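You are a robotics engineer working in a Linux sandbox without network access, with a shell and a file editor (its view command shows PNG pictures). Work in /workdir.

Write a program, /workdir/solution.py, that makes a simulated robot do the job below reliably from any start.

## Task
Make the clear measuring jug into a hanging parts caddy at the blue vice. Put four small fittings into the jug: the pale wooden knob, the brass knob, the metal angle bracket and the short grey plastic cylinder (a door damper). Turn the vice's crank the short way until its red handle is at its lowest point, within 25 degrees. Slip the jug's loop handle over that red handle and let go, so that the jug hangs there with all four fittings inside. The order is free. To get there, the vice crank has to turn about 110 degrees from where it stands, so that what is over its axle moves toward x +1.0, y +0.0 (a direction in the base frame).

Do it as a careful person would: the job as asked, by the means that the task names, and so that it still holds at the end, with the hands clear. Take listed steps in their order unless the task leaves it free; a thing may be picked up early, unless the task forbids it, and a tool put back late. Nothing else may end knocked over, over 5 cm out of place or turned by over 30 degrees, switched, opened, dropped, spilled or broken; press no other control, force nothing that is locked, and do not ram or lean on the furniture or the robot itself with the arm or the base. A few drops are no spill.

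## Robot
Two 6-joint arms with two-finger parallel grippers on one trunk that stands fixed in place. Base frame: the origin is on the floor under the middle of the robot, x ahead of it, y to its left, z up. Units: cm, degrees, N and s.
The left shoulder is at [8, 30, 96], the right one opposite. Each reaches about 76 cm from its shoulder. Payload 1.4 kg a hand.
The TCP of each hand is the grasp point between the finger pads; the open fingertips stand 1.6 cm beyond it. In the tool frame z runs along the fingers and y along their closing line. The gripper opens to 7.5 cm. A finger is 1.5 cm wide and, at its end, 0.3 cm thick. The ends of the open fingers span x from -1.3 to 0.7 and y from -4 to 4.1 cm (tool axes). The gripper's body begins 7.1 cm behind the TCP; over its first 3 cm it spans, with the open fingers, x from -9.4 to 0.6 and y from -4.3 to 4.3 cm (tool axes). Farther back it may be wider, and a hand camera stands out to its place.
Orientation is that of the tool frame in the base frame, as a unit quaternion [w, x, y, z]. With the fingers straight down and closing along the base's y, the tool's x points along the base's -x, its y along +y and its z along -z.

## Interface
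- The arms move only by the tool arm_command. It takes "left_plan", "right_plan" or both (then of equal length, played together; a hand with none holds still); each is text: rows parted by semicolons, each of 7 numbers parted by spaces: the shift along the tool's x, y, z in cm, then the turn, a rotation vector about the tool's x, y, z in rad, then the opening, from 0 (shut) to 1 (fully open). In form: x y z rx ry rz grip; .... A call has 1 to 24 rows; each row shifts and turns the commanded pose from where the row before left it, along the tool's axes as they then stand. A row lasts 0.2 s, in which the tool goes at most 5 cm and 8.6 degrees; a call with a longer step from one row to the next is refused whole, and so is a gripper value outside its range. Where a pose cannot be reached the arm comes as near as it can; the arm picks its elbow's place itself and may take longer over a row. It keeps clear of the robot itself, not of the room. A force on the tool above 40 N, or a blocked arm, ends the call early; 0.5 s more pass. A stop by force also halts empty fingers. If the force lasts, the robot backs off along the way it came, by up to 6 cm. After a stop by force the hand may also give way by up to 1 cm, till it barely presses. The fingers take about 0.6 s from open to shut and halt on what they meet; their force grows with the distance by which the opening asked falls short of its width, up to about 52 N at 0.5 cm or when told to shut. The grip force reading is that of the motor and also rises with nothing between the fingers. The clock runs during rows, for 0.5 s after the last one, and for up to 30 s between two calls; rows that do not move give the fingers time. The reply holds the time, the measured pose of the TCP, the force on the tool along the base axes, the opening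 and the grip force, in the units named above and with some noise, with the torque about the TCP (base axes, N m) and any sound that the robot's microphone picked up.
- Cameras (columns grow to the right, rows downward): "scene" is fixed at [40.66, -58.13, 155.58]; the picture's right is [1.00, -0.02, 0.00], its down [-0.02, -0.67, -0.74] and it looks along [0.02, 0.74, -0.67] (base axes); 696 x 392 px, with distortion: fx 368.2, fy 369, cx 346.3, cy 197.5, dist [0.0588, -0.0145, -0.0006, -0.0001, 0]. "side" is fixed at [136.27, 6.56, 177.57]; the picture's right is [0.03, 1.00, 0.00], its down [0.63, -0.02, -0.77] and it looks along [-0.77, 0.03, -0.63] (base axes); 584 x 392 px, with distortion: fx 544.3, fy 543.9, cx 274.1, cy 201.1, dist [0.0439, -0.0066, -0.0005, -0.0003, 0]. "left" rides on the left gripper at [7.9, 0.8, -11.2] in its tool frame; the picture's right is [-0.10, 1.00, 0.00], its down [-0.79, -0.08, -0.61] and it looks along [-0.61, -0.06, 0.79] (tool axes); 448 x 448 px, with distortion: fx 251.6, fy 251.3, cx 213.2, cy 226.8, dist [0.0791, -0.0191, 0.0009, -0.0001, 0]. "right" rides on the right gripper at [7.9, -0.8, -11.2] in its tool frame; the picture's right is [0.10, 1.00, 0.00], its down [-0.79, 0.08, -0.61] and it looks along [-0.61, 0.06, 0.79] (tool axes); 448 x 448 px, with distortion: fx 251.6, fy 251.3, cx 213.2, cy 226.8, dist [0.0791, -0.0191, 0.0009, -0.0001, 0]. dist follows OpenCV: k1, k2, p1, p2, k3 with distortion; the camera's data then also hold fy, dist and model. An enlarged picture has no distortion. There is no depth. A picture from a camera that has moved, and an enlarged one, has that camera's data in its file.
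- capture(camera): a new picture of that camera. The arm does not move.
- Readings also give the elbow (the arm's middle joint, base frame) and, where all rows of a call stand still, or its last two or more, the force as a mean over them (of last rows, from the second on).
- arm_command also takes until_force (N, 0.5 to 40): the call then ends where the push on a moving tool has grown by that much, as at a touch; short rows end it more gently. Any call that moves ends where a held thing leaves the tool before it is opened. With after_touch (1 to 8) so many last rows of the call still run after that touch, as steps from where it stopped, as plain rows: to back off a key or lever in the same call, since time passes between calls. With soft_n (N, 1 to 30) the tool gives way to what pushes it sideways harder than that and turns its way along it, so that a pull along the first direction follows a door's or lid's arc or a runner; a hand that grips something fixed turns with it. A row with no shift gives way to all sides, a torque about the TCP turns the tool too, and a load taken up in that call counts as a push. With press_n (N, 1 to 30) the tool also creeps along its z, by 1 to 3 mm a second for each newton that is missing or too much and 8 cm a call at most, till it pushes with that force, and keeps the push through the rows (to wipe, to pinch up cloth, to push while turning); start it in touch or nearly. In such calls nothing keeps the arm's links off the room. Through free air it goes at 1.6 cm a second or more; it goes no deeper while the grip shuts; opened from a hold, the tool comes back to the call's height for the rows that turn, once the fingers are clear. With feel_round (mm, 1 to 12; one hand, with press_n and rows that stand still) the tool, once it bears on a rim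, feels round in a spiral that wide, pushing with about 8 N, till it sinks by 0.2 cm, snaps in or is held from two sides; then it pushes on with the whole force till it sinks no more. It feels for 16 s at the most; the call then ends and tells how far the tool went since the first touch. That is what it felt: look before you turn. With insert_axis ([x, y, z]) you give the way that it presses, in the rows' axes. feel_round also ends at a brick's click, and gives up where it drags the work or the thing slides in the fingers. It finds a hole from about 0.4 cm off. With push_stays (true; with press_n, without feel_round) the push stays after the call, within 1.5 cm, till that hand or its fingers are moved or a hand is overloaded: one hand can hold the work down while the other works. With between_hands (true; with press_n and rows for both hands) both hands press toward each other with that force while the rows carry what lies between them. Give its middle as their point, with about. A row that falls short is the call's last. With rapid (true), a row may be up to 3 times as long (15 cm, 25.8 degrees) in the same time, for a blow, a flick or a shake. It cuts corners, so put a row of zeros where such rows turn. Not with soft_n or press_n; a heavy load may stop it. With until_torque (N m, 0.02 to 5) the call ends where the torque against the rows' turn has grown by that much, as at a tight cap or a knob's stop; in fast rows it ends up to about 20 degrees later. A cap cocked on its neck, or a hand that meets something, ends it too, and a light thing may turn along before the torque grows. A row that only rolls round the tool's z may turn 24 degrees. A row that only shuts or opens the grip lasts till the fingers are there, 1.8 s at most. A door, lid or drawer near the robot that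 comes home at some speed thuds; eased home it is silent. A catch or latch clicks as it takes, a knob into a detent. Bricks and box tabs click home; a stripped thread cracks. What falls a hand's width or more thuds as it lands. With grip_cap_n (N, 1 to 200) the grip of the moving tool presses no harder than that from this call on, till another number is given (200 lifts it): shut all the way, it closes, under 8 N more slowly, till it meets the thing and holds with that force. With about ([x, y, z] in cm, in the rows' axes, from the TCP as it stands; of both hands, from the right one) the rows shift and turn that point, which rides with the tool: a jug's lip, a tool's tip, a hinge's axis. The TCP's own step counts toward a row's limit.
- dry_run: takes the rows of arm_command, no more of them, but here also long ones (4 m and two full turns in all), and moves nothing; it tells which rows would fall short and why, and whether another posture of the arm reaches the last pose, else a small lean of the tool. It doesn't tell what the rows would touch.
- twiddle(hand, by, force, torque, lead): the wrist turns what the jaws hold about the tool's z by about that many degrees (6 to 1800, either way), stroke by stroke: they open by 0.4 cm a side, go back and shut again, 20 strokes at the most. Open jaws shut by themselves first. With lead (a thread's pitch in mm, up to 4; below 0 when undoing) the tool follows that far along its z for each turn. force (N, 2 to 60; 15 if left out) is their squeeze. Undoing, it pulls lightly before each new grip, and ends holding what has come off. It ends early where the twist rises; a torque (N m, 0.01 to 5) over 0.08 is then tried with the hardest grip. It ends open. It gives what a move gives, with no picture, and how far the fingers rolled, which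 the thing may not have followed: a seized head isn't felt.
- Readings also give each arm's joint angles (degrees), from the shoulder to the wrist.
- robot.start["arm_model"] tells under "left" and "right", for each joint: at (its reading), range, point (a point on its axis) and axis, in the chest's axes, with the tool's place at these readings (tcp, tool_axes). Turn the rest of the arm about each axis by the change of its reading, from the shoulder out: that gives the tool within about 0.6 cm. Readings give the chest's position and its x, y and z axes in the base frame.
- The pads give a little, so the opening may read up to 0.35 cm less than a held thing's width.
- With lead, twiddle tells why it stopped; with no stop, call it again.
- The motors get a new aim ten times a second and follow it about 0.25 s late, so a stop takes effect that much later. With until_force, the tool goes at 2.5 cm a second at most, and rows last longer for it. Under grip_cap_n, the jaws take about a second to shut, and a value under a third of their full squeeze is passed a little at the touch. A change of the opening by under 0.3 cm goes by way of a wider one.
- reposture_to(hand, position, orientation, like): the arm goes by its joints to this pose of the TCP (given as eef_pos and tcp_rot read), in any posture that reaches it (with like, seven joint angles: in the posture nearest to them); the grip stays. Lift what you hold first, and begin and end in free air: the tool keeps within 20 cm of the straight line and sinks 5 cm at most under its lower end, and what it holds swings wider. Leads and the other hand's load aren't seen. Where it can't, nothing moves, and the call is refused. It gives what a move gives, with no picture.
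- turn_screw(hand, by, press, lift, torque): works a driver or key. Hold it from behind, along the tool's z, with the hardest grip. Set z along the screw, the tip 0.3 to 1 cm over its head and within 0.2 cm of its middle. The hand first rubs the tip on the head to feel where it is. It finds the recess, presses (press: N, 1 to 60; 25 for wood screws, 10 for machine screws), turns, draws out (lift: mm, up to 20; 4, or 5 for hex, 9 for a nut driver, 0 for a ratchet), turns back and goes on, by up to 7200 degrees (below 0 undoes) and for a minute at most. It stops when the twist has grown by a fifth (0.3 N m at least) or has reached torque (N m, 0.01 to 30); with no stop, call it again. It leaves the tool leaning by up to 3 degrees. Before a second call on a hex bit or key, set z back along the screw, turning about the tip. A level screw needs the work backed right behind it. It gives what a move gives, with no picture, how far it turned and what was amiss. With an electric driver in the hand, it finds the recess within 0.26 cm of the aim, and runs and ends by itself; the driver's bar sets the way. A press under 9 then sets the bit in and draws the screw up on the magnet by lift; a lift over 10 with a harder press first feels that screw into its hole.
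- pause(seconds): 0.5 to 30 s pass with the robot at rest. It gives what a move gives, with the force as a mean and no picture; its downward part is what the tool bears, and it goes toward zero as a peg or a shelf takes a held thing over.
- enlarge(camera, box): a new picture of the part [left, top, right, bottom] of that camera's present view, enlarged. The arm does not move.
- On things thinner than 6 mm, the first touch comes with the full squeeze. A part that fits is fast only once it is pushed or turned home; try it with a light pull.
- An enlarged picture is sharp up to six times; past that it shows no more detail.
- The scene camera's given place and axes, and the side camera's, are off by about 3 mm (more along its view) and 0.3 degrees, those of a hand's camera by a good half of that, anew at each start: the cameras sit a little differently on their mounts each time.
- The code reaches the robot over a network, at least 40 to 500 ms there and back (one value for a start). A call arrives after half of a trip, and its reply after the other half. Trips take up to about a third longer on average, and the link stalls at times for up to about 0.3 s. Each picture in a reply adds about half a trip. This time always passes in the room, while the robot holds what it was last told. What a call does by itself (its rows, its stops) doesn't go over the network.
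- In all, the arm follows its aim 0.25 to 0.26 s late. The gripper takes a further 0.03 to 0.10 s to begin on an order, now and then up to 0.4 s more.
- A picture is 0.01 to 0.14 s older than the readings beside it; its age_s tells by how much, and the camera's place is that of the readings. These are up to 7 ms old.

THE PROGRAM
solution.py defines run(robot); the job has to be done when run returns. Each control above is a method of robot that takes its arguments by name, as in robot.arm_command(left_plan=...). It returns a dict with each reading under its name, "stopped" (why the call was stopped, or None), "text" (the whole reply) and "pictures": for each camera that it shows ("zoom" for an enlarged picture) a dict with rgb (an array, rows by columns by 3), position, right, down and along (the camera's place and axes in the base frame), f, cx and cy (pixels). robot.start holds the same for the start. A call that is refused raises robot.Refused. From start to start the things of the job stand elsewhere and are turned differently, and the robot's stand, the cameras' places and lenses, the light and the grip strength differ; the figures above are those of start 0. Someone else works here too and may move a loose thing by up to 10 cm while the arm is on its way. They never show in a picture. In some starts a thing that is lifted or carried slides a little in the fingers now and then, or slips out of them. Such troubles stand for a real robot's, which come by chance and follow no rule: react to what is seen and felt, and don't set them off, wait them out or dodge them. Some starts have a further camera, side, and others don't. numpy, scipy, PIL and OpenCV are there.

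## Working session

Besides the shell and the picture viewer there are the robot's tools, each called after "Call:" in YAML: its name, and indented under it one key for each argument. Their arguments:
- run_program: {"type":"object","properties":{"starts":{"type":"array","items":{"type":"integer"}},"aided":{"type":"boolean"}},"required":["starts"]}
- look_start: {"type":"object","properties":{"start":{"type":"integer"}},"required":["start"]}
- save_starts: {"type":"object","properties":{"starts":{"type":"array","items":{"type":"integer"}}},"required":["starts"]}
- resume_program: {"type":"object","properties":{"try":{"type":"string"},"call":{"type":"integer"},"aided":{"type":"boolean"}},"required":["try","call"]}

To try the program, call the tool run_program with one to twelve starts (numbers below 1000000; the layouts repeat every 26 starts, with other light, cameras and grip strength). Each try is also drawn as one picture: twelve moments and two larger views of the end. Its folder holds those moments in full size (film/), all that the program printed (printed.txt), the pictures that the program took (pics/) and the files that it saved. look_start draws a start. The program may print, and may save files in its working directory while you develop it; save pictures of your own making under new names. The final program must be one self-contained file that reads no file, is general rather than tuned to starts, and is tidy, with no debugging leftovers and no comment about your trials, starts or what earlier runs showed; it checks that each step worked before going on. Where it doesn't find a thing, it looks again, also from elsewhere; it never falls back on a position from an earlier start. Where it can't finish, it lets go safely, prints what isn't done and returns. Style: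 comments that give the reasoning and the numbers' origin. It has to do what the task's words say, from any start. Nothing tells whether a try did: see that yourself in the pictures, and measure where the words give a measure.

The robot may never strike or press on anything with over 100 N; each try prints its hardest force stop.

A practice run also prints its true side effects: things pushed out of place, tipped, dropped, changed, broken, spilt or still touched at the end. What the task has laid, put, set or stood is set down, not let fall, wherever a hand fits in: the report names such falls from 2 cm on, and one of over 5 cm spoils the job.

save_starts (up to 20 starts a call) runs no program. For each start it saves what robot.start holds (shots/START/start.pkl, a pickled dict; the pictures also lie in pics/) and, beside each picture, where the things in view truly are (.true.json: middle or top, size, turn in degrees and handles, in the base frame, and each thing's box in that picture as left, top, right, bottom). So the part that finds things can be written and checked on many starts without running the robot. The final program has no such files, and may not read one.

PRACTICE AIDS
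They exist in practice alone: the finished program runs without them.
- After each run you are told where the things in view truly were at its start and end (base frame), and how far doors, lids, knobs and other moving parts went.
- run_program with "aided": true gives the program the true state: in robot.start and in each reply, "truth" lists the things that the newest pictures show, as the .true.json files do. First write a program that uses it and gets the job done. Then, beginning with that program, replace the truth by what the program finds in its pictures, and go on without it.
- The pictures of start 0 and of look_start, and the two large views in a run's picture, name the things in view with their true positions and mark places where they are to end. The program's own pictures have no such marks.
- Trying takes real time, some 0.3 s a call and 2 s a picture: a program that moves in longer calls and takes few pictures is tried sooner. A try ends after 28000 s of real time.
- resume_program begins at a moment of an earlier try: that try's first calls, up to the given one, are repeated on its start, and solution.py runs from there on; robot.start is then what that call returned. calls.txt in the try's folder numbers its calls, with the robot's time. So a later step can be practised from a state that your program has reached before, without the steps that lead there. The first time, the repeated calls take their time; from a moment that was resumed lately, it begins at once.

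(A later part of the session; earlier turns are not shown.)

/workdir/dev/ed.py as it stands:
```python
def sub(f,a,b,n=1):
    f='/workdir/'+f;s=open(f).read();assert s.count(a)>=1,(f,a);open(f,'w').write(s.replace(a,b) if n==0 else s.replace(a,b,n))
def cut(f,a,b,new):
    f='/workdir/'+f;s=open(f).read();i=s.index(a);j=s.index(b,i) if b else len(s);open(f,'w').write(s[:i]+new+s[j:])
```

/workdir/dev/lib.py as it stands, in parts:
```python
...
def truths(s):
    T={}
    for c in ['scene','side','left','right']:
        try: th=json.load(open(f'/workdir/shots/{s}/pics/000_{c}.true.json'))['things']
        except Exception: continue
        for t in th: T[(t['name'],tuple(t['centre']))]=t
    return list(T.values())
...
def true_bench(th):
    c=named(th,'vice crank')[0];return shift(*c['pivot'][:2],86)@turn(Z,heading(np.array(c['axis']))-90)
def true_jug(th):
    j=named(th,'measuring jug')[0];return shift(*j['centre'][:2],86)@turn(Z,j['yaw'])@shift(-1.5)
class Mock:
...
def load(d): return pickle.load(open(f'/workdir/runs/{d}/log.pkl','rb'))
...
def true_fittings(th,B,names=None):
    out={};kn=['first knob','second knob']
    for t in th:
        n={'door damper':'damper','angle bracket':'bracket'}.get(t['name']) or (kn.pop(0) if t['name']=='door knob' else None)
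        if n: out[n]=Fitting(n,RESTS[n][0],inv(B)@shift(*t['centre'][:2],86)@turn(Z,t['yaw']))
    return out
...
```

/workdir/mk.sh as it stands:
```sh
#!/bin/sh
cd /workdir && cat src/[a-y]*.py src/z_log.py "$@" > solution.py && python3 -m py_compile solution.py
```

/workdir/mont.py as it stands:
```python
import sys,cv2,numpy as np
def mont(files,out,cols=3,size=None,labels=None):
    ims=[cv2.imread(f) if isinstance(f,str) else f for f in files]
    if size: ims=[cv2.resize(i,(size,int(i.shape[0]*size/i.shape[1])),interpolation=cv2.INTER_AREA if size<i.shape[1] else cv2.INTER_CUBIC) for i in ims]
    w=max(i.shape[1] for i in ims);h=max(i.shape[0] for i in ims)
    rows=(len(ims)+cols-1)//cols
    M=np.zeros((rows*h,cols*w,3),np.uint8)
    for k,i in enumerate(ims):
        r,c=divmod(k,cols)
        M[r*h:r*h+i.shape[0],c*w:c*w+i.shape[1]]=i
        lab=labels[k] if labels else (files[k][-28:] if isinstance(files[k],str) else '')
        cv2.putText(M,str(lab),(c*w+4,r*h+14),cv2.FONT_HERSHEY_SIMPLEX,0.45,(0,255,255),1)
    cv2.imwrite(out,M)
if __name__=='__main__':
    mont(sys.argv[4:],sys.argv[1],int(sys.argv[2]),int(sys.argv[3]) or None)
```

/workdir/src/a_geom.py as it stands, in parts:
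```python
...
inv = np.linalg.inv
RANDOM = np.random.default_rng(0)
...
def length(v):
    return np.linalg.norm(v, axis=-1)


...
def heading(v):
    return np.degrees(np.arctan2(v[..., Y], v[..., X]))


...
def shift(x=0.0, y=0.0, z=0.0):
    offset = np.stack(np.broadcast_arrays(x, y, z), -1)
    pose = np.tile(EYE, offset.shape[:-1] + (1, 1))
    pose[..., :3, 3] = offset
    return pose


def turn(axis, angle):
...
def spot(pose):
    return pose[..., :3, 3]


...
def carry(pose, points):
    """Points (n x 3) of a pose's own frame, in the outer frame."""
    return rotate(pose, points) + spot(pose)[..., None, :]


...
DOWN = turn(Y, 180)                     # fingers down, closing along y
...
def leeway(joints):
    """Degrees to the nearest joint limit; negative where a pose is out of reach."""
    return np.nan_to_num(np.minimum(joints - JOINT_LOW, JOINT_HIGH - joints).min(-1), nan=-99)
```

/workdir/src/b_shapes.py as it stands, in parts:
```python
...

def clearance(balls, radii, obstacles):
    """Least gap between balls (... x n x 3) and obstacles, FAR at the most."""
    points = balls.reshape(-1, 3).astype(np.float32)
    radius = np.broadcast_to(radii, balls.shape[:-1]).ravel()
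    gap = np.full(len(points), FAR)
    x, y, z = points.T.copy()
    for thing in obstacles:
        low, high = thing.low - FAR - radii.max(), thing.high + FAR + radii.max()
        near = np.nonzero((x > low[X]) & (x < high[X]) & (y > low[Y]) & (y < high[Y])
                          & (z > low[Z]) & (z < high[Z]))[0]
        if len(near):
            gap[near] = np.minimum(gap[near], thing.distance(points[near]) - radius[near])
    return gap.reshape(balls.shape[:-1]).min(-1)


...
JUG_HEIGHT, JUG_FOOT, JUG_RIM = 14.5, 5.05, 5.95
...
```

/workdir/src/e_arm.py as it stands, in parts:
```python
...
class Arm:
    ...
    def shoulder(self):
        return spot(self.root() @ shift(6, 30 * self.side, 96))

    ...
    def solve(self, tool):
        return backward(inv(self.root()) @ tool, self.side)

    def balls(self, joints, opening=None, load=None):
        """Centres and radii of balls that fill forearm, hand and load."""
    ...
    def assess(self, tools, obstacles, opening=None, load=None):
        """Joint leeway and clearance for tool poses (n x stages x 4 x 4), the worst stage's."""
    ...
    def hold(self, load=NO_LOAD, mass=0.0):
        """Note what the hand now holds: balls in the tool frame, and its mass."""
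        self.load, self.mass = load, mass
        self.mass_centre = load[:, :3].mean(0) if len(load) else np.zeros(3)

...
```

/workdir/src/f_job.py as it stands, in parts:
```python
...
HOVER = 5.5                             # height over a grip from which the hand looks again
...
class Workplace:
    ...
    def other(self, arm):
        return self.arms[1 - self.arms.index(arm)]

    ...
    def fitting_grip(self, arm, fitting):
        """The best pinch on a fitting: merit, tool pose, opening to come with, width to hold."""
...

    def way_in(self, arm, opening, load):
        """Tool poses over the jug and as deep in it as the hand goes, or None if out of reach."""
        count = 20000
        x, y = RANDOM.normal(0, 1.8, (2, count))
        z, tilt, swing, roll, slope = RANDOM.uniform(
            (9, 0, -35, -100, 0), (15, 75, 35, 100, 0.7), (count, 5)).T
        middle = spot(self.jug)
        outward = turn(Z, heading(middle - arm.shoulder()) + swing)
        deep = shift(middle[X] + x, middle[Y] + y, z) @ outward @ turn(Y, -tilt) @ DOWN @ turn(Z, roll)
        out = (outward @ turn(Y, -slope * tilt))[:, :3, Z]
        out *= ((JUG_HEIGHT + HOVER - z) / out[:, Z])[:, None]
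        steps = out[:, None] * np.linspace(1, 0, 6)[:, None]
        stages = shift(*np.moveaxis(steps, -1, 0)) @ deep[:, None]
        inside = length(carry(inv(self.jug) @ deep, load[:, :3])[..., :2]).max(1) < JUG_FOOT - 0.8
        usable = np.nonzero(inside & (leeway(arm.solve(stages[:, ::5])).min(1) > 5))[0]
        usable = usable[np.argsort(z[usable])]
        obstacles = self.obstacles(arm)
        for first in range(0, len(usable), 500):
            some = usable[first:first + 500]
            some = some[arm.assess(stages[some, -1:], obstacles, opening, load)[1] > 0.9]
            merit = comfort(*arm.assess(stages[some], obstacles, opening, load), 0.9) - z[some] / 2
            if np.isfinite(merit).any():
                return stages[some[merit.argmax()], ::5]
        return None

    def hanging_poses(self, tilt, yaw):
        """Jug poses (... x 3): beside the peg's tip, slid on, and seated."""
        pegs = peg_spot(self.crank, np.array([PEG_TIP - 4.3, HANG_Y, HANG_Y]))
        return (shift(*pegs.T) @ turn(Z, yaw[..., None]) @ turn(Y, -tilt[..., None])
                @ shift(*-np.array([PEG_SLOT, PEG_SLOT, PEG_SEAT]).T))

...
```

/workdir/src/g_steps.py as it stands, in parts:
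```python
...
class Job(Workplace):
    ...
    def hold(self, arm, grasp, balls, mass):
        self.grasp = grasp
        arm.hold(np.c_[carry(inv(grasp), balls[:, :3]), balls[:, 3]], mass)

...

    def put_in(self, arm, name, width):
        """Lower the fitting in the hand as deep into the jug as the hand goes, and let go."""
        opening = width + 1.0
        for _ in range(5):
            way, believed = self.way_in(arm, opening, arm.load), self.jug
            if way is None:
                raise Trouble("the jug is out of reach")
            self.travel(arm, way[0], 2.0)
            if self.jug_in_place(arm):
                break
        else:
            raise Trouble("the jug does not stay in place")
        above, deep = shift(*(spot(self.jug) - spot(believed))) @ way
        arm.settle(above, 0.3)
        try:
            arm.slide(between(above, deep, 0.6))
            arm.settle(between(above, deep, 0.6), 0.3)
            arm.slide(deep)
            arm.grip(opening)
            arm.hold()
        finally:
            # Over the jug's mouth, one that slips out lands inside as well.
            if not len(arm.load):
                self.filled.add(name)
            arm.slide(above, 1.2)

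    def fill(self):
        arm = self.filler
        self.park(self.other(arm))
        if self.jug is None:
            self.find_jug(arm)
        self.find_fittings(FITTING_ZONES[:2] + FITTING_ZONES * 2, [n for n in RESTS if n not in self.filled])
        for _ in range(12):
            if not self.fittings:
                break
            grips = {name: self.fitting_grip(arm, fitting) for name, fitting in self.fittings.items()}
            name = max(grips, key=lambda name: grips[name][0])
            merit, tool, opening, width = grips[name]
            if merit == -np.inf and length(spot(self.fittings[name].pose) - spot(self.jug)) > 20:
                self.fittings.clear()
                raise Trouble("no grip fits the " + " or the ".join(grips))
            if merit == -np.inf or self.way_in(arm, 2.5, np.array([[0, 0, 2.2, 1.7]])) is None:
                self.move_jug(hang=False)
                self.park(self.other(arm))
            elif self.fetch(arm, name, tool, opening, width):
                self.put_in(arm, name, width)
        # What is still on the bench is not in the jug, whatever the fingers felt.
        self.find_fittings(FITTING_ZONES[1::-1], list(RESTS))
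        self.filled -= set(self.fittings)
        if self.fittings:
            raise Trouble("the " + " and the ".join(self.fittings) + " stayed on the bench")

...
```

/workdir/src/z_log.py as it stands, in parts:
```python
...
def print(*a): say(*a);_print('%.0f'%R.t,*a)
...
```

Call:
run_program:
  starts: [0,6]
  aided: true

```text
start 0: the program ran to its end; ended at 355 s after 174 calls; force stops 0; side effects: none; picture: runs/011_start0/film.png
truly, at the start (base frame, cm): door knob middle [43.5, 0.8, 87.3], turned -16.0 degrees; measuring jug middle [55.4, 37.0, 93.2], turned -50.0 degrees; angle bracket middle [45.1, 9.2, 88.0], turned -166.0 degrees; door damper middle [43.9, 14.6, 86.7], turned -180.0 degrees; door knob middle [42.7, 18.6, 87.3], turned 93.0 degrees; vice crank middle [57.4, -10.1, 91.7], turned to 70.0 degrees (shut -900.0, open 1350.0); vice jaw middle [56.0, -1.1, 95.4], slid to 0.16 (shut -2.0, open 3.0)
truly, at the end (base frame, cm): door knob middle [56.6, -14.6, 71.5], turned 44.0 degrees; measuring jug middle [55.1, -11.3, 77.4], turned -11.0 degrees; angle bracket middle [57.1, -13.5, 72.3], turned -107.0 degrees; door damper middle [56.7, -10.7, 70.2], turned -107.0 degrees; door knob middle [58.5, -14.4, 73.3], turned 179.0 degrees; vice crank middle [56.0, -10.1, 89.7], turned to 178.3 degrees (shut -900.0, open 1350.0)
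truly, parts that move: vice crank turns from -900 (shut) to 1350 (open) degrees: 70 at the start, 70 to 179 on the way, 178.3 at the end; vice jaw slides from -20 (shut) to 30 (open) mm: 1.6 at the start, 1.6 to 4 on the way, 4 at the end; handle drawer slides from 0 (shut) to 400 (open) mm: 0 at the start, 0 to 0 on the way, 0 at the end; borer switch slides from 0 (shut) to 14 (open) mm: 0 at the start, 0 to 0 on the way, 0 at the end
355 Done.

start 6: the program ran to its end; ended at 617 s after 325 calls; force stops 0; side effects: none; picture: runs/011_start6/film.png
truly, at the start (base frame, cm): door knob middle [41.5, 35.9, 87.3], turned 57.0 degrees; measuring jug middle [52.9, 65.9, 93.2], turned -139.0 degrees; angle bracket middle [39.0, 46.4, 88.0], turned 90.0 degrees; door damper middle [40.1, 51.9, 86.7], turned 178.0 degrees; door knob middle [38.5, 56.4, 87.3], turned 90.0 degrees; vice crank middle [52.4, 24.9, 91.7], turned to 70.0 degrees (shut -900.0, open 1350.0); vice jaw middle [51.0, 33.9, 95.4], slid to 0.16 (shut -2.0, open 3.0)
truly, at the end (base frame, cm): door knob middle [51.0, 24.5, 71.2], turned -164.0 degrees; measuring jug middle [49.8, 23.1, 77.4], turned -1.0 degrees; angle bracket middle [53.2, 21.8, 74.8], turned 13.0 degrees; door damper middle [52.3, 20.8, 71.1], turned -51.0 degrees; door knob middle [52.2, 23.6, 71.6], turned -153.0 degrees; vice crank middle [50.9, 24.9, 89.7], turned to 184.7 degrees (shut -900.0, open 1350.0); vice jaw middle [51.0, 34.2, 95.4], slid to 0.41 (shut -2.0, open 3.0)
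truly, parts that move: vice crank turns from -900 (shut) to 1350 (open) degrees: 70 at the start, 70 to 185.4 on the way, 184.7 at the end; vice jaw slides from -20 (shut) to 30 (open) mm: 1.6 at the start, 1.6 to 4.1 on the way, 4.1 at the end; handle drawer slides from 0 (shut) to 400 (open) mm: 0 at the start, 0 to 0 on the way, 0 at the end; borer switch slides from 0 (shut) to 14 (open) mm: 0 at the start, 0 to 0 on the way, 0 at the end
161 Trouble: the jug is out of reach
195 Trouble: the jug is out of reach
230 Trouble: the jug is out of reach
264 Trouble: the jug is out of reach
286 Trouble: the bracket is not where it was
308 Trouble: the jug is out of reach
617 Done.
```

```bash
cd /workdir && cat runs/011_start0/trace.txt; echo; cat runs/011_start6/trace.txt
```

```text
  0 bench err [ 0.19  0.23 -0.29  0.    0.   -0.06]
 12  look r q 0.81 True moved 0.35 3.44 eye [-21.  -8.  27.]
 12 crank 69.70 q 0.88 [-0.01 -0.04 -0.03] 70.00
 38  look r q 0.73 True moved 0.14 0.35 eye [-22. -16.  18.]
 38 crank 178.36 q 0.83 [ 0.13  0.09 -0.05] 179.00
 50  look l q 0.82 True moved 0.72 5.07 eye [-22.  24.  45.]
 50 locate_jug [ 0.94  1.   37.32  7.64] True (array([-1.4, 45.1]), -50) err [ 0.3 -0.1  0.   0.   0.  -0.5]
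 55  look l q 0.87 True moved 0.32 0.40 eye [-22.  21.  33.]
 55 fittings dam0 0.99 [-12.1  21.5] fir0 0.93 [-12.5   7.7] bra0 0.93 [-10.9  16.1] sec0 0.92 [-13.3  25.5]
 62  look l q 0.93 True moved 0.34 0.13 eye [-12.  36.  18.]
 62 close fit 0.87 [-0.03  0.04]
 71 took left 1.25 mass -0.01
 80  look l q 0.88 True moved 0.23 0.20 eye [-13.  49.  26.]
 80 relocate_jug 0.82 [0.05 0.09] err [ 0.3 -0.   0.   0.   0.  -0.6]
 91 PUT IN second knob
101  look l q 0.75 True moved 0.16 0.11 eye [-11.  20.  16.]
101 close fit 0.83 [ 0.01 -0.03]
110 took left 1.29 mass 0.00
124  look l q -1 False moved 0.03 0.00 eye [-13.  43.  24.]
124 relocate_jug 0.69 [0.21 0.35] err [ 0.1  0.   0.   0.   0.  -0.2]
137 PUT IN first knob
143  look l q 0.82 True moved 0.10 0.12 eye [-25.  22.  14.]
143 close fit 0.96 [ 0.01 -0.01]
157 took left 1.48 mass 0.05
166  look l q -1 False moved 0.01 0.00 eye [-15.  43.  26.]
166 relocate_jug 0.80 [0.07 0.25] err [ 0.1  0.1  0.   0.   0.  -0.5]
177 PUT IN damper
186  look l q 0.86 True moved 0.06 0.08 eye [-13.  30.  13.]
186 close fit 0.86 [ 0.05 -0.08]
200 took left 0.16 mass -0.03
211  look l q 0.83 True moved 0.04 0.12 eye [-13.  52.  26.]
211 relocate_jug 0.76 [0.14 0.52] err [ 0.2 -0.   0.   0.   0.  -1. ]
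224 PUT IN bracket
228  look l q 0.88 True moved 0.10 0.11 eye [-27.  35.  29.]
228 fittings
239  look l q 0.85 True moved 0.01 0.04 eye [-33.  21.  28.]
239 fittings
239 plan left -88 40 None
253  look l q 0.82 True moved 0.02 0.05 eye [-14.  52.  22.]
253 relocate_jug 0.48 [0.33 0.44] err [ 0.5 -0.1  0.   0.   0.  -0.6]
268 took left 0.51 mass 0.28
292 brought 0.51 mass 0.26 [-0.66 -0.01 -0.14  0.28  0.31 -0.25]
296  look r q 0.82 True moved 0.12 0.19 eye [-20. -19.  23.]
296 crank 178.95 q 0.88 [-0.02  0.04 -0.01] 179.00
296 crank None q 0.33 [0. 0. 0.] 179.00
296 crank 178.93 q 0.84 [-0.1   0.04  0.1 ] 179.00
296 track_jug 2 0.42 [ 0.   0.1  0.2  2.4  1.  -2.4] err [ 0.2 -0.5  0.7  8.8  0.9  2.7]
300   nudge [-0.1   0.08 -0.45]
301   nudge [-0.09 -0.09  0.29]
303   nudge [ 0.02 -0.03  0.24]
305   nudge [-0.09  0.12 -0.39]
306   nudge [-0.05  0.25 -0.54]
308   nudge [-0.15  0.03 -0.28]
309   nudge [-0.01  0.07 -0.22]
311   nudge [-0.    0.1   0.09]
313   nudge [-0.21  0.12 -0.42]
314   nudge [-0.01  0.25 -0.42]
316   nudge [-0.02  0.13 -0.19]
318   nudge [-0.2   0.13 -0.39]
319   nudge [ 0.   -0.04  0.16]
320  look r q 0.79 True moved 0.10 0.24 eye [-20. -19.  23.]
320 crank 179.30 q 0.88 [-0.04  0.04  0.01] 179.00
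320 crank None q 0.37 [0. 0. 0.] 179.00
320 crank 178.99 q 0.83 [-0.12  0.04  0.07] 179.00
320 track_jug 2 0.55 [-0.2 -0.7 -0.4  0.4 -0.5 -2.7] err [ 0.1 -0.4  0.1  2.7  0.  -0.2]
320 slip_on True tilt 45.00 0.51
324   nudge [0.04 0.16 0.05]
327 lowered True -0.10
337  look r q 0.80 True moved 0.06 0.05 eye [-20. -19.  23.]
337 crank 178.35 q 0.87 [-0.01  0.06 -0.02] 178.30
337 crank None q 0.35 [0. 0. 0.] 178.30
337 crank 178.05 q 0.84 [-0.1   0.04  0.07] 178.30
337 track_jug 2 0.41 [-0.   0.2 -0.  -1.6  2.3 -4.1] err [ 0.  -0.4 -0.1  7.1 -0.2  3.9]
355 Done.
real s 660

  0 bench err [ 0.07  0.45 -0.01  0.    0.   -0.34]
 16  look l q 0.87 True moved 1.03 2.13 eye [ -7. -13.  29.]
 16 crank 70.81 q 0.88 [-0.07 -0.03 -0.08] 70.00
 45  look l q 0.77 True moved 0.14 0.45 eye [-22. -16.  18.]
 45 crank 184.70 q 0.87 [-0.02  0.06 -0.04] 185.40
 55  look l q 0.83 True moved 0.91 1.43 eye [-29.  28.  46.]
 55 locate_jug [ 0.85  1.   24.25  2.82] True (array([ 3.1, 38.8]), -138) err [0.2 0.2 0.  0.  0.  0.8]
 61  look l q 0.80 True moved 0.14 0.16 eye [-28.   9.  26.]
 61 fittings bra0 0.97 [-12.   18.3] dam0 0.95 [-10.8  23.8] fir0 0.93 [-12.5  28.4] sec0 0.86 [-9.5  7.8]
 69  look l q 0.76 True moved 0.14 0.07 eye [-13.  17.  17.]
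 69 close fit 0.88 [ 0.03 -0.03]
 80 took left 1.27 mass 0.04
 89  look l q -1 False moved 0.02 0.15 eye [-9. 26. 22.]
 89 relocate_jug 0.85 [0.11 0.03] err [0.1 0.1 0.  0.  0.  0.8]
102 PUT IN first knob
109  look l q 0.76 True moved 0.11 0.23 eye [-22.  25.  15.]
109 close fit 0.95 [-0.01 -0.14]
119 took left 1.49 mass -0.01
129  look l q -1 False moved 0.01 0.00 eye [-14.  34.  20.]
129 relocate_jug 0.80 [0.5  0.18] err [ 0.2  0.1  0.   0.   0.  -0.4]
144 PUT IN damper
151  look l q 0.73 True moved 0.01 0.04 eye [-13.   5.  18.]
151 close fit 0.72 [ 0.34 -0.03]
159 took left 2.85 mass 0.07
161 Trouble: the jug is out of reach
164 brought 2.85 mass 0.07 [-0.15  0.09 -0.14  0.39  0.23 -0.14]
173 set down [-11.62  18.3    0.  ]
178  look l q 0.84 True moved 0.10 0.08 eye [-26.  26.  32.]
178 fittings bra0 0.96 [-12.1  18.3]
185  look l q 0.72 True moved 0.02 0.14 eye [-13.   5.  18.]
185 close fit 0.71 [0.33 0.04]
194 took left 2.85 mass 0.05
195 Trouble: the jug is out of reach
197 brought 2.85 mass 0.04 [-0.07  0.12 -0.08  0.21  0.12  0.01]
206 set down [-11.78  18.32   0.  ]
210  look l q 0.84 True moved 0.02 0.06 eye [-33.  25.  27.]
210 fittings bra0 0.88 [-12.2  18.3]
217  look l q 0.77 True moved 0.02 0.11 eye [-13.   5.  18.]
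217 close fit 0.85 [0.03 0.13]
229 took left 2.88 mass 0.06
230 Trouble: the jug is out of reach
232 brought 2.88 mass -0.02 [ 0.07 -0.07  0.31 -0.28 -0.11 -0.07]
244 set down [-12.15  18.44   0.  ]
247  look l q 0.85 True moved 0.03 0.01 eye [-21.   4.  28.]
247 fittings bra0 0.95 [-12.2  18.3]
254  look l q 0.72 True moved 0.01 0.02 eye [-13.   6.  18.]
254 close fit 0.85 [-0.07  0.19]
262 took left 2.88 mass 0.01
264 Trouble: the jug is out of reach
266 brought 2.88 mass -0.00 [-0.01  0.05  0.32 -0.12 -0.1  -0.39]
276 set down [-12.26  18.49   0.  ]
279  look l q 0.82 True moved 0.02 0.13 eye [-33.   9.  29.]
279 fittings bra0 0.82 [-12.3  18.4]
286  look l q 0.75 True moved 0.04 0.19 eye [-13.   5.  18.]
286 close fit 0.68 [ 0.31 -0.07]
286 Trouble: the bracket is not where it was
291  look l q 0.81 True moved 0.02 0.02 eye [-29.   9.  29.]
291 fittings bra0 0.90 [-12.3  18.4]
298  look l q 0.75 True moved 0.00 0.00 eye [-13.   5.  17.]
298 close fit 0.84 [-0.01  0.06]
306 took left 2.88 mass -0.02
308 Trouble: the jug is out of reach
309 brought 2.88 mass 0.00 [-0.04  0.06 -0.13  0.26 -0.01 -0.02]
319 set down [-12.27  18.43   0.  ]
322  look l q 0.88 True moved 0.03 0.02 eye [-18.  -6.  29.]
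322 fittings bra0 0.92 [-12.4  18.2]
328  look l q 0.76 True moved 0.06 0.15 eye [-13.   5.  18.]
328 close fit 0.71 [0.33 0.07]
339 took left 2.88 mass 0.10
347  look l q -1 False moved 0.24 0.20 eye [-7. 26. 21.]
347 relocate_jug 0.84 [0.23 0.48] err [0.1 0.4 0.  0.  0.  0.1]
363 PUT IN bracket
373  look l q 0.79 True moved 0.09 0.11 eye [-24.   9.  11.]
373 close fit 0.89 [-0.2  0. ]
382 took left 1.24 mass 0.01
394  look l q -1 False moved 0.04 0.15 eye [-10.  28.  19.]
394 relocate_jug 0.80 [0.13 0.45] err [0.1 0.2 0.  0.  0.  0.7]
403 PUT IN second knob
408  look l q 0.83 True moved 0.08 0.19 eye [-25.  21.  27.]
408 fittings
418  look l q 0.82 True moved 0.01 0.11 eye [-24.   1.  29.]
418 fittings
418 plan left 65 50 [-8.92 37.8   0.  ]
433  look l q -1 False moved 0.03 0.00 eye [-9. 31. 19.]
433 relocate_jug 0.89 [0.09 0.57] err [0.1 0.2 0.  0.  0.  0.1]
443 took left 0.74 mass 0.33
447 brought 0.74 mass 0.28 [ 0.36 -0.06 -0.27 -0.35 -0.57 -0.36]
460 set down [-8.92 37.8   0.  ]
465  look l q 0.89 True moved 0.03 0.01 eye [-12.  13.  41.]
465 locate_jug [ 0.87  0.97 37.92 -2.1 ] True (array([-8.8, 37.4]), -96) err [0.3 0.1 0.  0.  0.  0.3]
465 plan left -155 50 [-5.51 31.89  0.  ]
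472  look l q -1 False moved 0.02 0.11 eye [-22.  32.  21.]
472 relocate_jug 0.81 [0.04 1.6 ] err [ 0.3  0.   0.   0.   0.  -1.3]
489 took left 0.43 mass 0.30
495 brought 0.43 mass 0.24 [-0.09 -0.23 -0.87 -0.86  0.66 -0.19]
507 set down [-5.51 31.89  0.  ]
514  look l q 0.83 True moved 0.03 0.34 eye [-26.  40.  37.]
514 locate_jug [ 0.83  0.95 27.3   2.56] True (array([-5.9, 31.6]), -29) err [-0.  -0.3  0.   0.   0.   0.2]
514 plan left -62 30 None
524  look l q 0.85 True moved 0.06 0.12 eye [-18.  26.  24.]
524 relocate_jug 0.72 [0.28 0.82] err [ 0.3 -0.2  0.   0.   0.  -0.6]
538 took left 0.34 mass 0.36
557 brought 0.34 mass 0.31 [-0.69  0.24 -0.07 -0.09  0.9  -0.55]
565  look r q 0.82 True moved 1.17 5.58 eye [  6. -36.   7.]
565 crank 185.38 q 0.76 [ 0.03  0.27 -0.01] 185.40
565 crank 185.30 q 0.82 [-0.02 -0.08  0.01] 185.40
565 crank 184.82 q 0.88 [-0.26  0.02 -0.11] 185.40
565 track_jug 3 0.48 [-0.   0.4 -0.   2.2  1.1 -0.2] err [-0.1 -0.3  0.   4.7 -0.3  1.6]
568   nudge [-0.16  0.26 -0.29]
570   nudge [-0.18  0.06 -0.4 ]
571   nudge [-0.    0.06  0.1 ]
573   nudge [-0.05 -0.15  0.09]
574   nudge [ 0.04  0.13 -0.06]
576   nudge [-0.12  0.03 -0.19]
578   nudge [-0.16  0.11 -0.14]
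579   nudge [ 0.08 -0.13  0.17]
581   nudge [-0.16  0.11 -0.43]
582   nudge [ 0.09 -0.08  0.19]
583  look r q 0.79 True moved 0.11 0.27 eye [  6. -36.   7.]
583 crank 185.40 q 0.84 [ 0.04  0.24 -0.02] 185.40
583 crank 185.19 q 0.79 [ 0.02 -0.07  0.04] 185.40
583 crank 184.87 q 0.86 [-0.26  0.02 -0.11] 185.40
583 track_jug 3 0.53 [ 0.1 -0.2  0.1  0.4  0.4 -0.8] err [-0.1 -0.3  0.1  1.7 -0.3  0.8]
583 slip_on True tilt 50.00 0.34
586   nudge [-0.13  0.2   0.03]
589 lowered True -0.07
598  look r q 0.80 True moved 0.08 0.04 eye [  6. -36.   7.]
598 crank 184.16 q 0.78 [0.08 0.27 0.01] 184.70
598 crank 184.48 q 0.82 [ 0.   -0.05  0.01] 184.70
598 crank 184.11 q 0.90 [-0.26  0.02 -0.11] 184.70
598 track_jug 3 0.50 [ 0.   0.   0.  -0.2  0.  -0.3] err [-0.  -0.2  0.1  0.7 -0.2  0.5]
617 Done.
real s 1060
```

View /workdir/runs/011_start0/film.png

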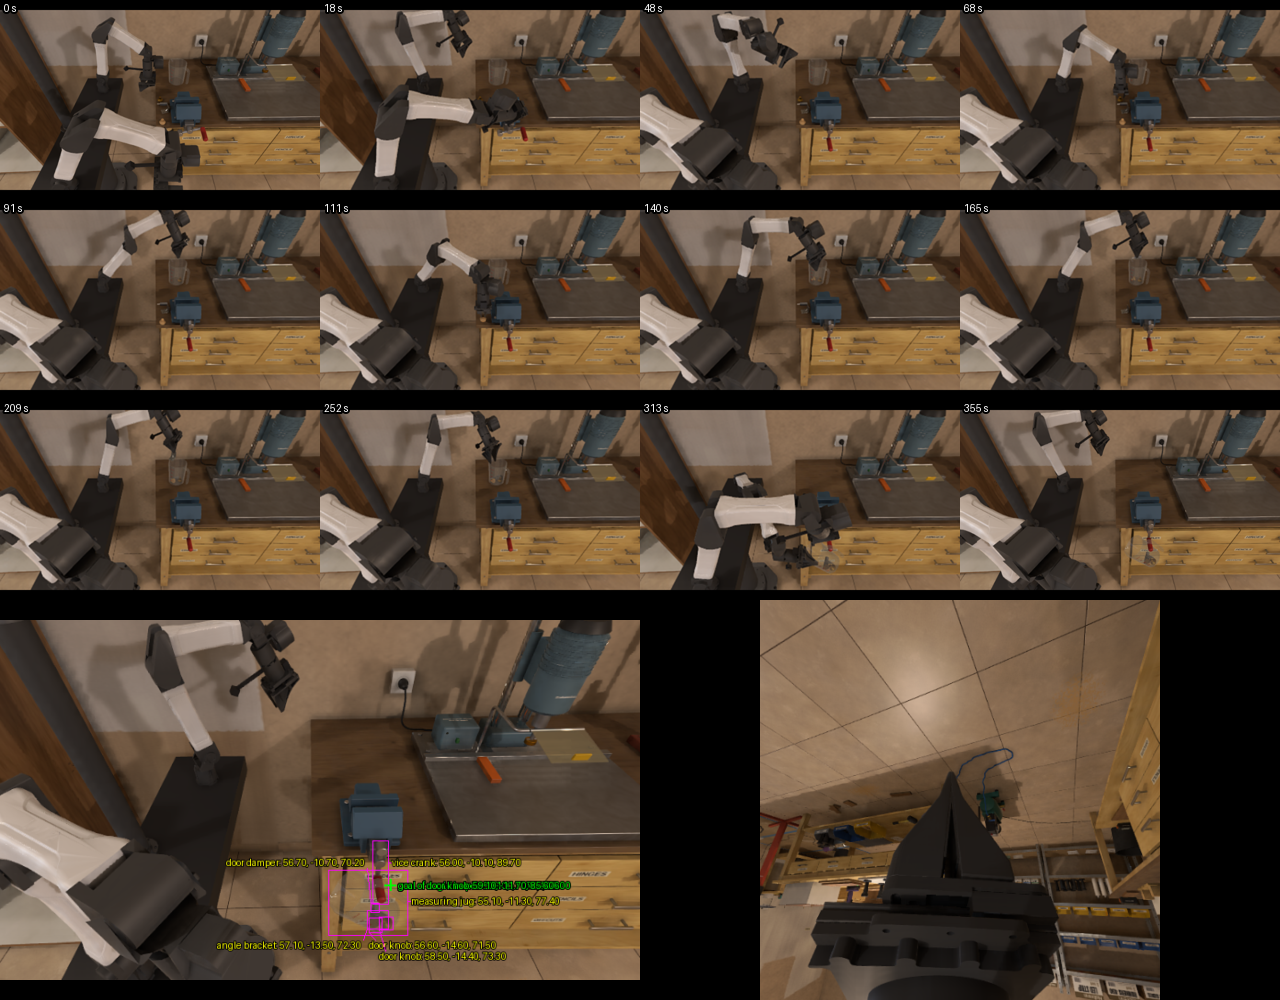

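```bash
cd /workdir && cat > dev/t_way.py <<'E'
exec(open('/workdir/dev/lib.py').read())
def setup(k):
    th=truths(k);B=true_bench(th);J=Job(Mock(k),B);J.jug=inv(B)@true_jug(th);J.crank=180;J.fittings=true_fittings(th,B)
    o=J.other(J.filler)
    return J
if __name__=='__main__':
  for k in range(26):
    J=setup(k);arm=J.filler;out=[]
    J.other(arm).as_obstacles=lambda tool=None:[]
    for n,f in J.fittings.items():
        merit,tool,opening,width=J.fitting_grip(arm,f)
        if tool is None: out.append(n+' nogrip');continue
        J.hold(arm,inv(f.pose)@tool,f.rest.balls,0)
        t=time.time();w=[J.way_in(arm,width+1,arm.load) for _ in range(2)]
        out.append(f"{n[:3]} {merit:.1f} w{width} "+'/'.join('None' if x is None else '%.1f'%x[1][2,3] for x in w))
        arm.hold()
    print(k,'reach %.0f'%length(spot(J.jug)-arm.shoulder()),' | '.join(out),flush=True)
E
python3 dev/t_way.py
```

```text
0 reach 50 fir -0.1 w1.3 10.3/11.1 | bra -1.2 w3.0 12.7/12.1 | dam -0.3 w1.6 10.8/10.4 | sec 0.0 w1.3 11.5/11.4
1 reach 57 fir -0.5 w1.3 13.1/13.1 | bra -1.0 w3.0 13.4/13.5 | dam -0.6 w1.6 13.2/13.5 | sec -0.2 w1.3 12.5/12.9
2 reach 55 fir -0.1 w1.3 12.3/12.6 | bra -0.1 w3.0 14.6/14.2 | dam -0.0 w1.6 12.2/11.6 | sec -0.2 w1.3 11.1/11.6
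3 reach 53 fir -0.5 w1.3 10.7/11.5 | bra -0.1 w3.0 14.3/13.7 | dam -0.2 w1.6 12.2/12.2 | sec 0.0 w1.3 11.6/12.4
4 reach 56 fir -0.9 w1.3 12.2/12.0 | bra 0.0 w3.0 14.0/14.9 | dam -0.0 w1.6 11.6/12.3 | sec -0.1 w1.3 11.3/12.1
5 reach 59 fir -0.3 w1.3 12.7/12.9 | bra -0.9 w0.2 12.9/13.0 | dam -0.8 w1.6 13.6/13.2 | sec 0.0 w1.3 13.2/12.5
6 reach 61 fir -0.7 w1.3 12.5/13.4 | bra -0.1 w3.0 None/14.9 | dam -0.1 w1.6 13.7/13.8 | sec 0.0 w1.3 13.3/13.7
7 reach 48 fir -0.2 w1.3 10.7/10.9 | bra -0.7 w3.0 13.8/13.8 | dam -1.3 w1.6 10.9/11.2 | sec 0.0 w1.3 10.4/10.7
8 reach 51 fir -0.4 w1.3 10.5/10.7 | bra -0.4 w3.0 13.0/14.4 | damper nogrip | sec -0.1 w1.3 11.2/11.2
9 reach 45 fir 0.0 w1.3 10.7/10.3 | bra -1.0 w3.0 11.9/11.8 | dam -0.5 w1.6 11.5/11.0 | sec 0.0 w1.3 10.3/10.6
10 reach 54 fir 0.0 w1.3 12.5/11.8 | bra -0.1 w3.0 14.5/14.1 | dam -0.0 w1.6 12.5/12.5 | sec -0.6 w1.3 11.5/11.7
11 reach 56 fir -0.5 w1.3 12.1/11.5 | bra -0.3 w3.0 13.3/13.4 | dam -0.6 w1.6 13.4/13.3 | sec 0.0 w1.3 12.1/11.2
12 reach 55 fir -0.4 w1.3 12.4/11.7 | bra -0.4 w3.0 15.0/14.7 | dam -0.5 w1.6 12.7/11.3 | sec 0.0 w1.3 12.6/12.2
13 reach 59 fir -0.5 w1.3 12.7/12.1 | bra -0.4 w3.0 13.3/13.4 | dam -0.7 w1.6 14.0/13.4 | sec -0.2 w1.3 13.1/12.7
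14 reach 55 fir -0.5 w1.3 12.0/10.6 | bra -0.3 w3.0 14.4/14.3 | dam -0.6 w1.6 11.8/12.5 | sec 0.0 w1.3 12.4/12.1
15 reach 50 fir -0.2 w1.3 10.2/10.7 | bra -0.2 w3.0 11.6/12.4 | dam -1.4 w1.6 13.4/13.1 | sec 0.0 w1.3 11.0/11.4
16 reach 69 fir -0.4 w1.3 14.8/None | bra -0.6 w0.2 None/None | damper nogrip | sec -0.2 w1.3 15.0/14.7
17 reach 60 fir -0.5 w1.3 13.5/13.6 | bra -0.2 w3.0 14.1/13.5 | dam -0.3 w1.6 14.2/13.7 | sec 0.0 w1.3 13.6/13.7
18 reach 46 fir -0.7 w1.3 10.8/10.5 | bra -0.4 w0.2 11.1/10.4 | dam -0.0 w1.6 11.7/11.5 | sec 0.0 w1.3 10.4/10.6
19 reach 58 fir -0.5 w1.3 12.2/12.2 | bra -0.2 w3.0 13.6/13.5 | dam -0.2 w1.6 13.6/13.6 | sec 0.0 w1.3 13.5/13.2
20 reach 58 fir -0.5 w1.3 11.9/11.7 | bra -0.1 w3.0 13.7/13.5 | dam -0.8 w1.6 13.6/13.3 | sec -0.1 w1.3 12.4/13.3
21 reach 58 fir -0.2 w1.3 12.6/12.5 | bra -0.2 w3.0 14.8/None | dam -1.1 w1.6 14.1/14.0 | sec -0.1 w1.3 12.5/12.5
22 reach 56 fir -0.2 w1.3 12.1/12.4 | bra -0.2 w3.0 12.6/12.5 | dam -0.5 w1.6 12.1/12.3 | sec 0.0 w1.3 12.7/12.4
23 reach 52 fir -0.4 w1.3 11.5/10.8 | bra -0.3 w3.0 12.6/12.6 | dam -0.1 w1.6 12.3/12.0 | sec 0.0 w1.3 10.4/11.8
24 reach 55 fir -0.1 w1.3 12.1/11.7 | bra -0.8 w0.2 11.8/11.8 | dam -0.2 w1.6 13.4/12.8 | sec 0.0 w1.3 11.5/12.4
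25 reach 60 fir -0.3 w1.3 13.8/13.7 | bra -0.2 w3.0 13.6/13.5 | dam -0.1 w1.6 14.1/13.5 | sec 0.0 w1.3 12.7/13.2
```

```bash
cd /workdir && python3 - <<'E'
exec(open('dev/ed.py').read())
cut('src/f_job.py','    def way_in(','    def hanging_poses(','''    def way_in(self, arm, opening, load):
        """Tool poses over the jug and as deep in it as the hand goes, or None if out of reach."""
        middle, obstacles = spot(self.jug), self.obstacles(arm)
        low, high = np.array([(-4, -4, 9, 0, -35, -100, 0), (4, 4, 17, 75, 35, 100, 0.7)])
        trials = RANDOM.uniform(low, high, (20000, 7))
        # Each round tries variations of the best trials of the one before.
        for _ in range(4):
            x, y, z, tilt, swing, roll, slope = trials.T
            outward = turn(Z, heading(middle - arm.shoulder()) + swing)
            deep = shift(middle[X] + x, middle[Y] + y, z) @ outward @ turn(Y, -tilt) @ DOWN @ turn(Z, roll)
            out = (outward @ turn(Y, -slope * tilt))[:, :3, Z]
            out *= ((JUG_HEIGHT + HOVER - z) / out[:, Z])[:, None]
            stages = shift(*np.moveaxis(out[:, None] * np.linspace(1, 0, 6)[:, None], -1, 0)) @ deep[:, None]
            held = carry(inv(self.jug) @ deep, load[:, :3])
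            inside = (length(held[..., :2]).max(1) < JUG_FOOT - 0.8) & (held[..., Z].min(1) < JUG_HEIGHT - 0.5)
            usable = np.nonzero(inside & (leeway(arm.solve(stages[:, ::5])).min(1) > 5))[0][:250]
            if not len(usable):
                return None
            free, gap = arm.assess(stages[usable], obstacles, opening, load)
            merit = free.clip(None, 15) / 15 + 4 * gap.clip(None, 1.2) - z[usable] / 2
            best = trials[usable[np.argsort(-merit)[:10]]]
            varied = best + RANDOM.normal(0, (high - low) / 20, (80, *best.shape))
            trials = np.r_[best, varied.reshape(-1, 7).clip(low, high)]
        return stages[usable[merit.argmax()], ::5] if gap[merit.argmax()] > 0.8 else None

''')
sub('src/g_steps.py','''            if merit == -np.inf or self.way_in(arm, 2.5, np.array([[0, 0, 2.2, 1.7]])) is None:
''','''            if merit == -np.inf or not self.jug_in_reach(arm, self.fittings[name], tool, width):
''')
sub('src/g_steps.py','''    def put_in(self''','''    def jug_in_reach(self, arm, fitting, tool, width):
        """Whether the fingers, holding a fitting so, would get down to the level of the jug's rim."""
        way = self.way_in(arm, width + 1.0, moved(inv(tool) @ fitting.pose, fitting.rest.balls))
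        return way is not None and way[1, Z, 3] < JUG_HEIGHT + 0.3

    def put_in(self''')
sub('src/g_steps.py','''arm.hold(np.c_[carry(inv(grasp), balls[:, :3]), balls[:, 3]], mass)''','''arm.hold(moved(inv(grasp), balls), mass)''')
sub('src/b_shapes.py','''def clearance(balls''','''def moved(pose, balls):
    """Balls (rows of x, y, z, radius) of a pose's own frame, in the outer frame."""
    return np.c_[carry(pose, balls[:, :3]), balls[:, 3]]


def clearance(balls''')
E
sed -i 's/        out.append(f"{n\[:3\]} {merit:.1f} w{width} "/        out.append(f"{(time.time()-t)\/2:.1f}s {n[:3]} {merit:.1f} w{width} "/' dev/t_way.py; python3 dev/t_way.py
```

```text
0 reach 50 0.4s fir -0.1 w1.3 10.9/12.1 | 0.3s bra -1.2 w3.0 12.9/12.9 | 0.4s dam -0.3 w1.6 11.4/11.7 | 0.4s sec 0.0 w1.3 11.6/10.7
1 reach 57 0.4s fir -0.5 w1.3 12.6/13.2 | 0.3s bra -1.0 w3.0 13.5/13.7 | 0.4s dam -0.6 w1.6 13.3/13.5 | 0.4s sec -0.2 w1.3 13.6/13.1
2 reach 55 0.4s fir -0.1 w1.3 12.9/13.2 | 0.3s bra -0.1 w3.0 15.2/14.8 | 0.4s dam -0.0 w1.6 11.7/11.9 | 0.4s sec -0.2 w1.3 13.3/13.8
3 reach 53 0.4s fir -0.5 w1.3 11.9/11.5 | 0.4s bra -0.1 w3.0 13.9/14.2 | 0.5s dam -0.2 w1.6 12.4/12.5 | 0.4s sec 0.0 w1.3 13.0/10.9
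4 reach 56 0.4s fir -0.9 w1.3 12.2/13.1 | 0.3s bra 0.0 w3.0 14.7/14.6 | 0.4s dam -0.0 w1.6 12.4/11.5 | 0.4s sec -0.1 w1.3 13.4/11.9
5 reach 59 0.4s fir -0.3 w1.3 12.6/13.1 | 0.4s bra -0.9 w0.2 12.9/12.5 | 0.4s dam -0.8 w1.6 13.6/13.5 | 0.4s sec 0.0 w1.3 13.1/14.3
6 reach 61 0.4s fir -0.7 w1.3 13.2/13.4 | 0.3s bra -0.1 w3.0 14.9/14.8 | 0.4s dam -0.1 w1.6 13.7/13.3 | 0.4s sec 0.0 w1.3 13.1/14.3
7 reach 48 0.4s fir -0.2 w1.3 11.2/11.8 | 0.4s bra -0.7 w3.0 13.9/14.2 | 0.4s dam -1.3 w1.6 11.3/11.5 | 0.4s sec 0.0 w1.3 11.1/12.1
8 reach 51 0.4s fir -0.4 w1.3 11.5/11.2 | 0.3s bra -0.4 w3.0 13.9/13.7 | damper nogrip | 0.4s sec -0.1 w1.3 12.3/12.3
9 reach 45 0.4s fir 0.0 w1.3 10.8/11.1 | 0.3s bra -1.0 w3.0 12.5/12.4 | 0.4s dam -0.5 w1.6 12.2/12.0 | 0.3s sec 0.0 w1.3 10.9/11.0
10 reach 54 0.3s fir 0.0 w1.3 12.4/11.5 | 0.3s bra -0.1 w3.0 14.4/14.6 | 0.3s dam -0.0 w1.6 12.7/13.5 | 0.4s sec -0.6 w1.3 12.4/12.3
11 reach 56 0.4s fir -0.5 w1.3 12.0/12.3 | 0.3s bra -0.3 w3.0 13.1/13.0 | 0.4s dam -0.6 w1.6 13.4/13.3 | 0.4s sec 0.0 w1.3 12.8/12.7
12 reach 55 0.4s fir -0.4 w1.3 13.5/12.5 | 0.3s bra -0.4 w3.0 14.9/14.5 | 0.3s dam -0.5 w1.6 11.4/13.2 | 0.4s sec 0.0 w1.3 12.8/11.8
13 reach 59 0.4s fir -0.5 w1.3 13.9/13.9 | 0.3s bra -0.4 w3.0 13.6/13.6 | 0.4s dam -0.7 w1.6 13.5/13.6 | 0.3s sec -0.2 w1.3 12.8/13.1
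14 reach 55 0.3s fir -0.5 w1.3 12.6/12.1 | 0.3s bra -0.3 w3.0 14.4/14.8 | 0.4s dam -0.6 w1.6 12.3/11.4 | 0.3s sec 0.0 w1.3 13.2/12.1
15 reach 50 0.4s fir -0.2 w1.3 11.4/11.6 | 0.3s bra -0.2 w3.0 12.2/12.7 | 0.4s dam -1.4 w1.6 12.8/12.6 | 0.4s sec 0.0 w1.3 11.9/12.5
16 reach 69 0.3s fir -0.4 w1.3 15.2/15.1 | 0.3s bra -0.6 w0.2 15.0/15.4 | damper nogrip | 0.4s sec -0.2 w1.3 15.0/15.0
17 reach 60 0.3s fir -0.5 w1.3 13.8/14.0 | 0.3s bra -0.2 w3.0 14.2/13.7 | 0.4s dam -0.3 w1.6 13.7/13.9 | 0.3s sec 0.0 w1.3 13.4/13.2
18 reach 46 0.3s fir -0.7 w1.3 11.1/11.1 | 0.3s bra -0.4 w0.2 10.7/10.9 | 0.3s dam -0.0 w1.6 11.8/12.1 | 0.5s sec 0.0 w1.3 10.8/12.2
19 reach 58 0.5s fir -0.5 w1.3 12.8/12.5 | 0.5s bra -0.2 w3.0 13.6/13.6 | 0.6s dam -0.2 w1.6 14.0/13.5 | 0.5s sec 0.0 w1.3 13.2/13.6
20 reach 58 0.5s fir -0.5 w1.3 13.6/12.7 | 0.4s bra -0.1 w3.0 13.2/13.2 | 0.5s dam -0.8 w1.6 13.2/13.9 | 0.4s sec -0.1 w1.3 13.5/13.5
21 reach 58 0.4s fir -0.2 w1.3 13.7/13.5 | 0.3s bra -0.2 w3.0 14.7/14.6 | 0.3s dam -1.1 w1.6 14.2/14.4 | 0.3s sec -0.1 w1.3 14.0/14.7
22 reach 56 0.3s fir -0.2 w1.3 12.8/13.2 | 0.3s bra -0.2 w3.0 13.2/13.1 | 0.4s dam -0.5 w1.6 12.0/13.1 | 0.3s sec 0.0 w1.3 13.9/12.9
23 reach 52 0.4s fir -0.4 w1.3 11.7/11.6 | 0.3s bra -0.3 w3.0 12.7/12.4 | 0.4s dam -0.1 w1.6 12.7/12.3 | 0.4s sec 0.0 w1.3 11.6/11.4
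24 reach 55 0.4s fir -0.1 w1.3 12.2/12.6 | 0.4s bra -0.8 w0.2 12.0/12.2 | 0.4s dam -0.2 w1.6 12.9/13.3 | 0.4s sec 0.0 w1.3 12.1/12.8
25 reach 60 0.4s fir -0.3 w1.3 13.5/13.1 | 0.4s bra -0.2 w3.0 14.1/14.1 | 0.5s dam -0.1 w1.6 13.5/13.7 | 0.5s sec 0.0 w1.3 13.9/13.6
```

```bash
cd /workdir && sed -i 's/way\[1, Z, 3\] < JUG_HEIGHT + 0.3/way[1, Z, 3] < JUG_HEIGHT + 1/' src/g_steps.py && ./mk.sh
```

```text
(no output)
```

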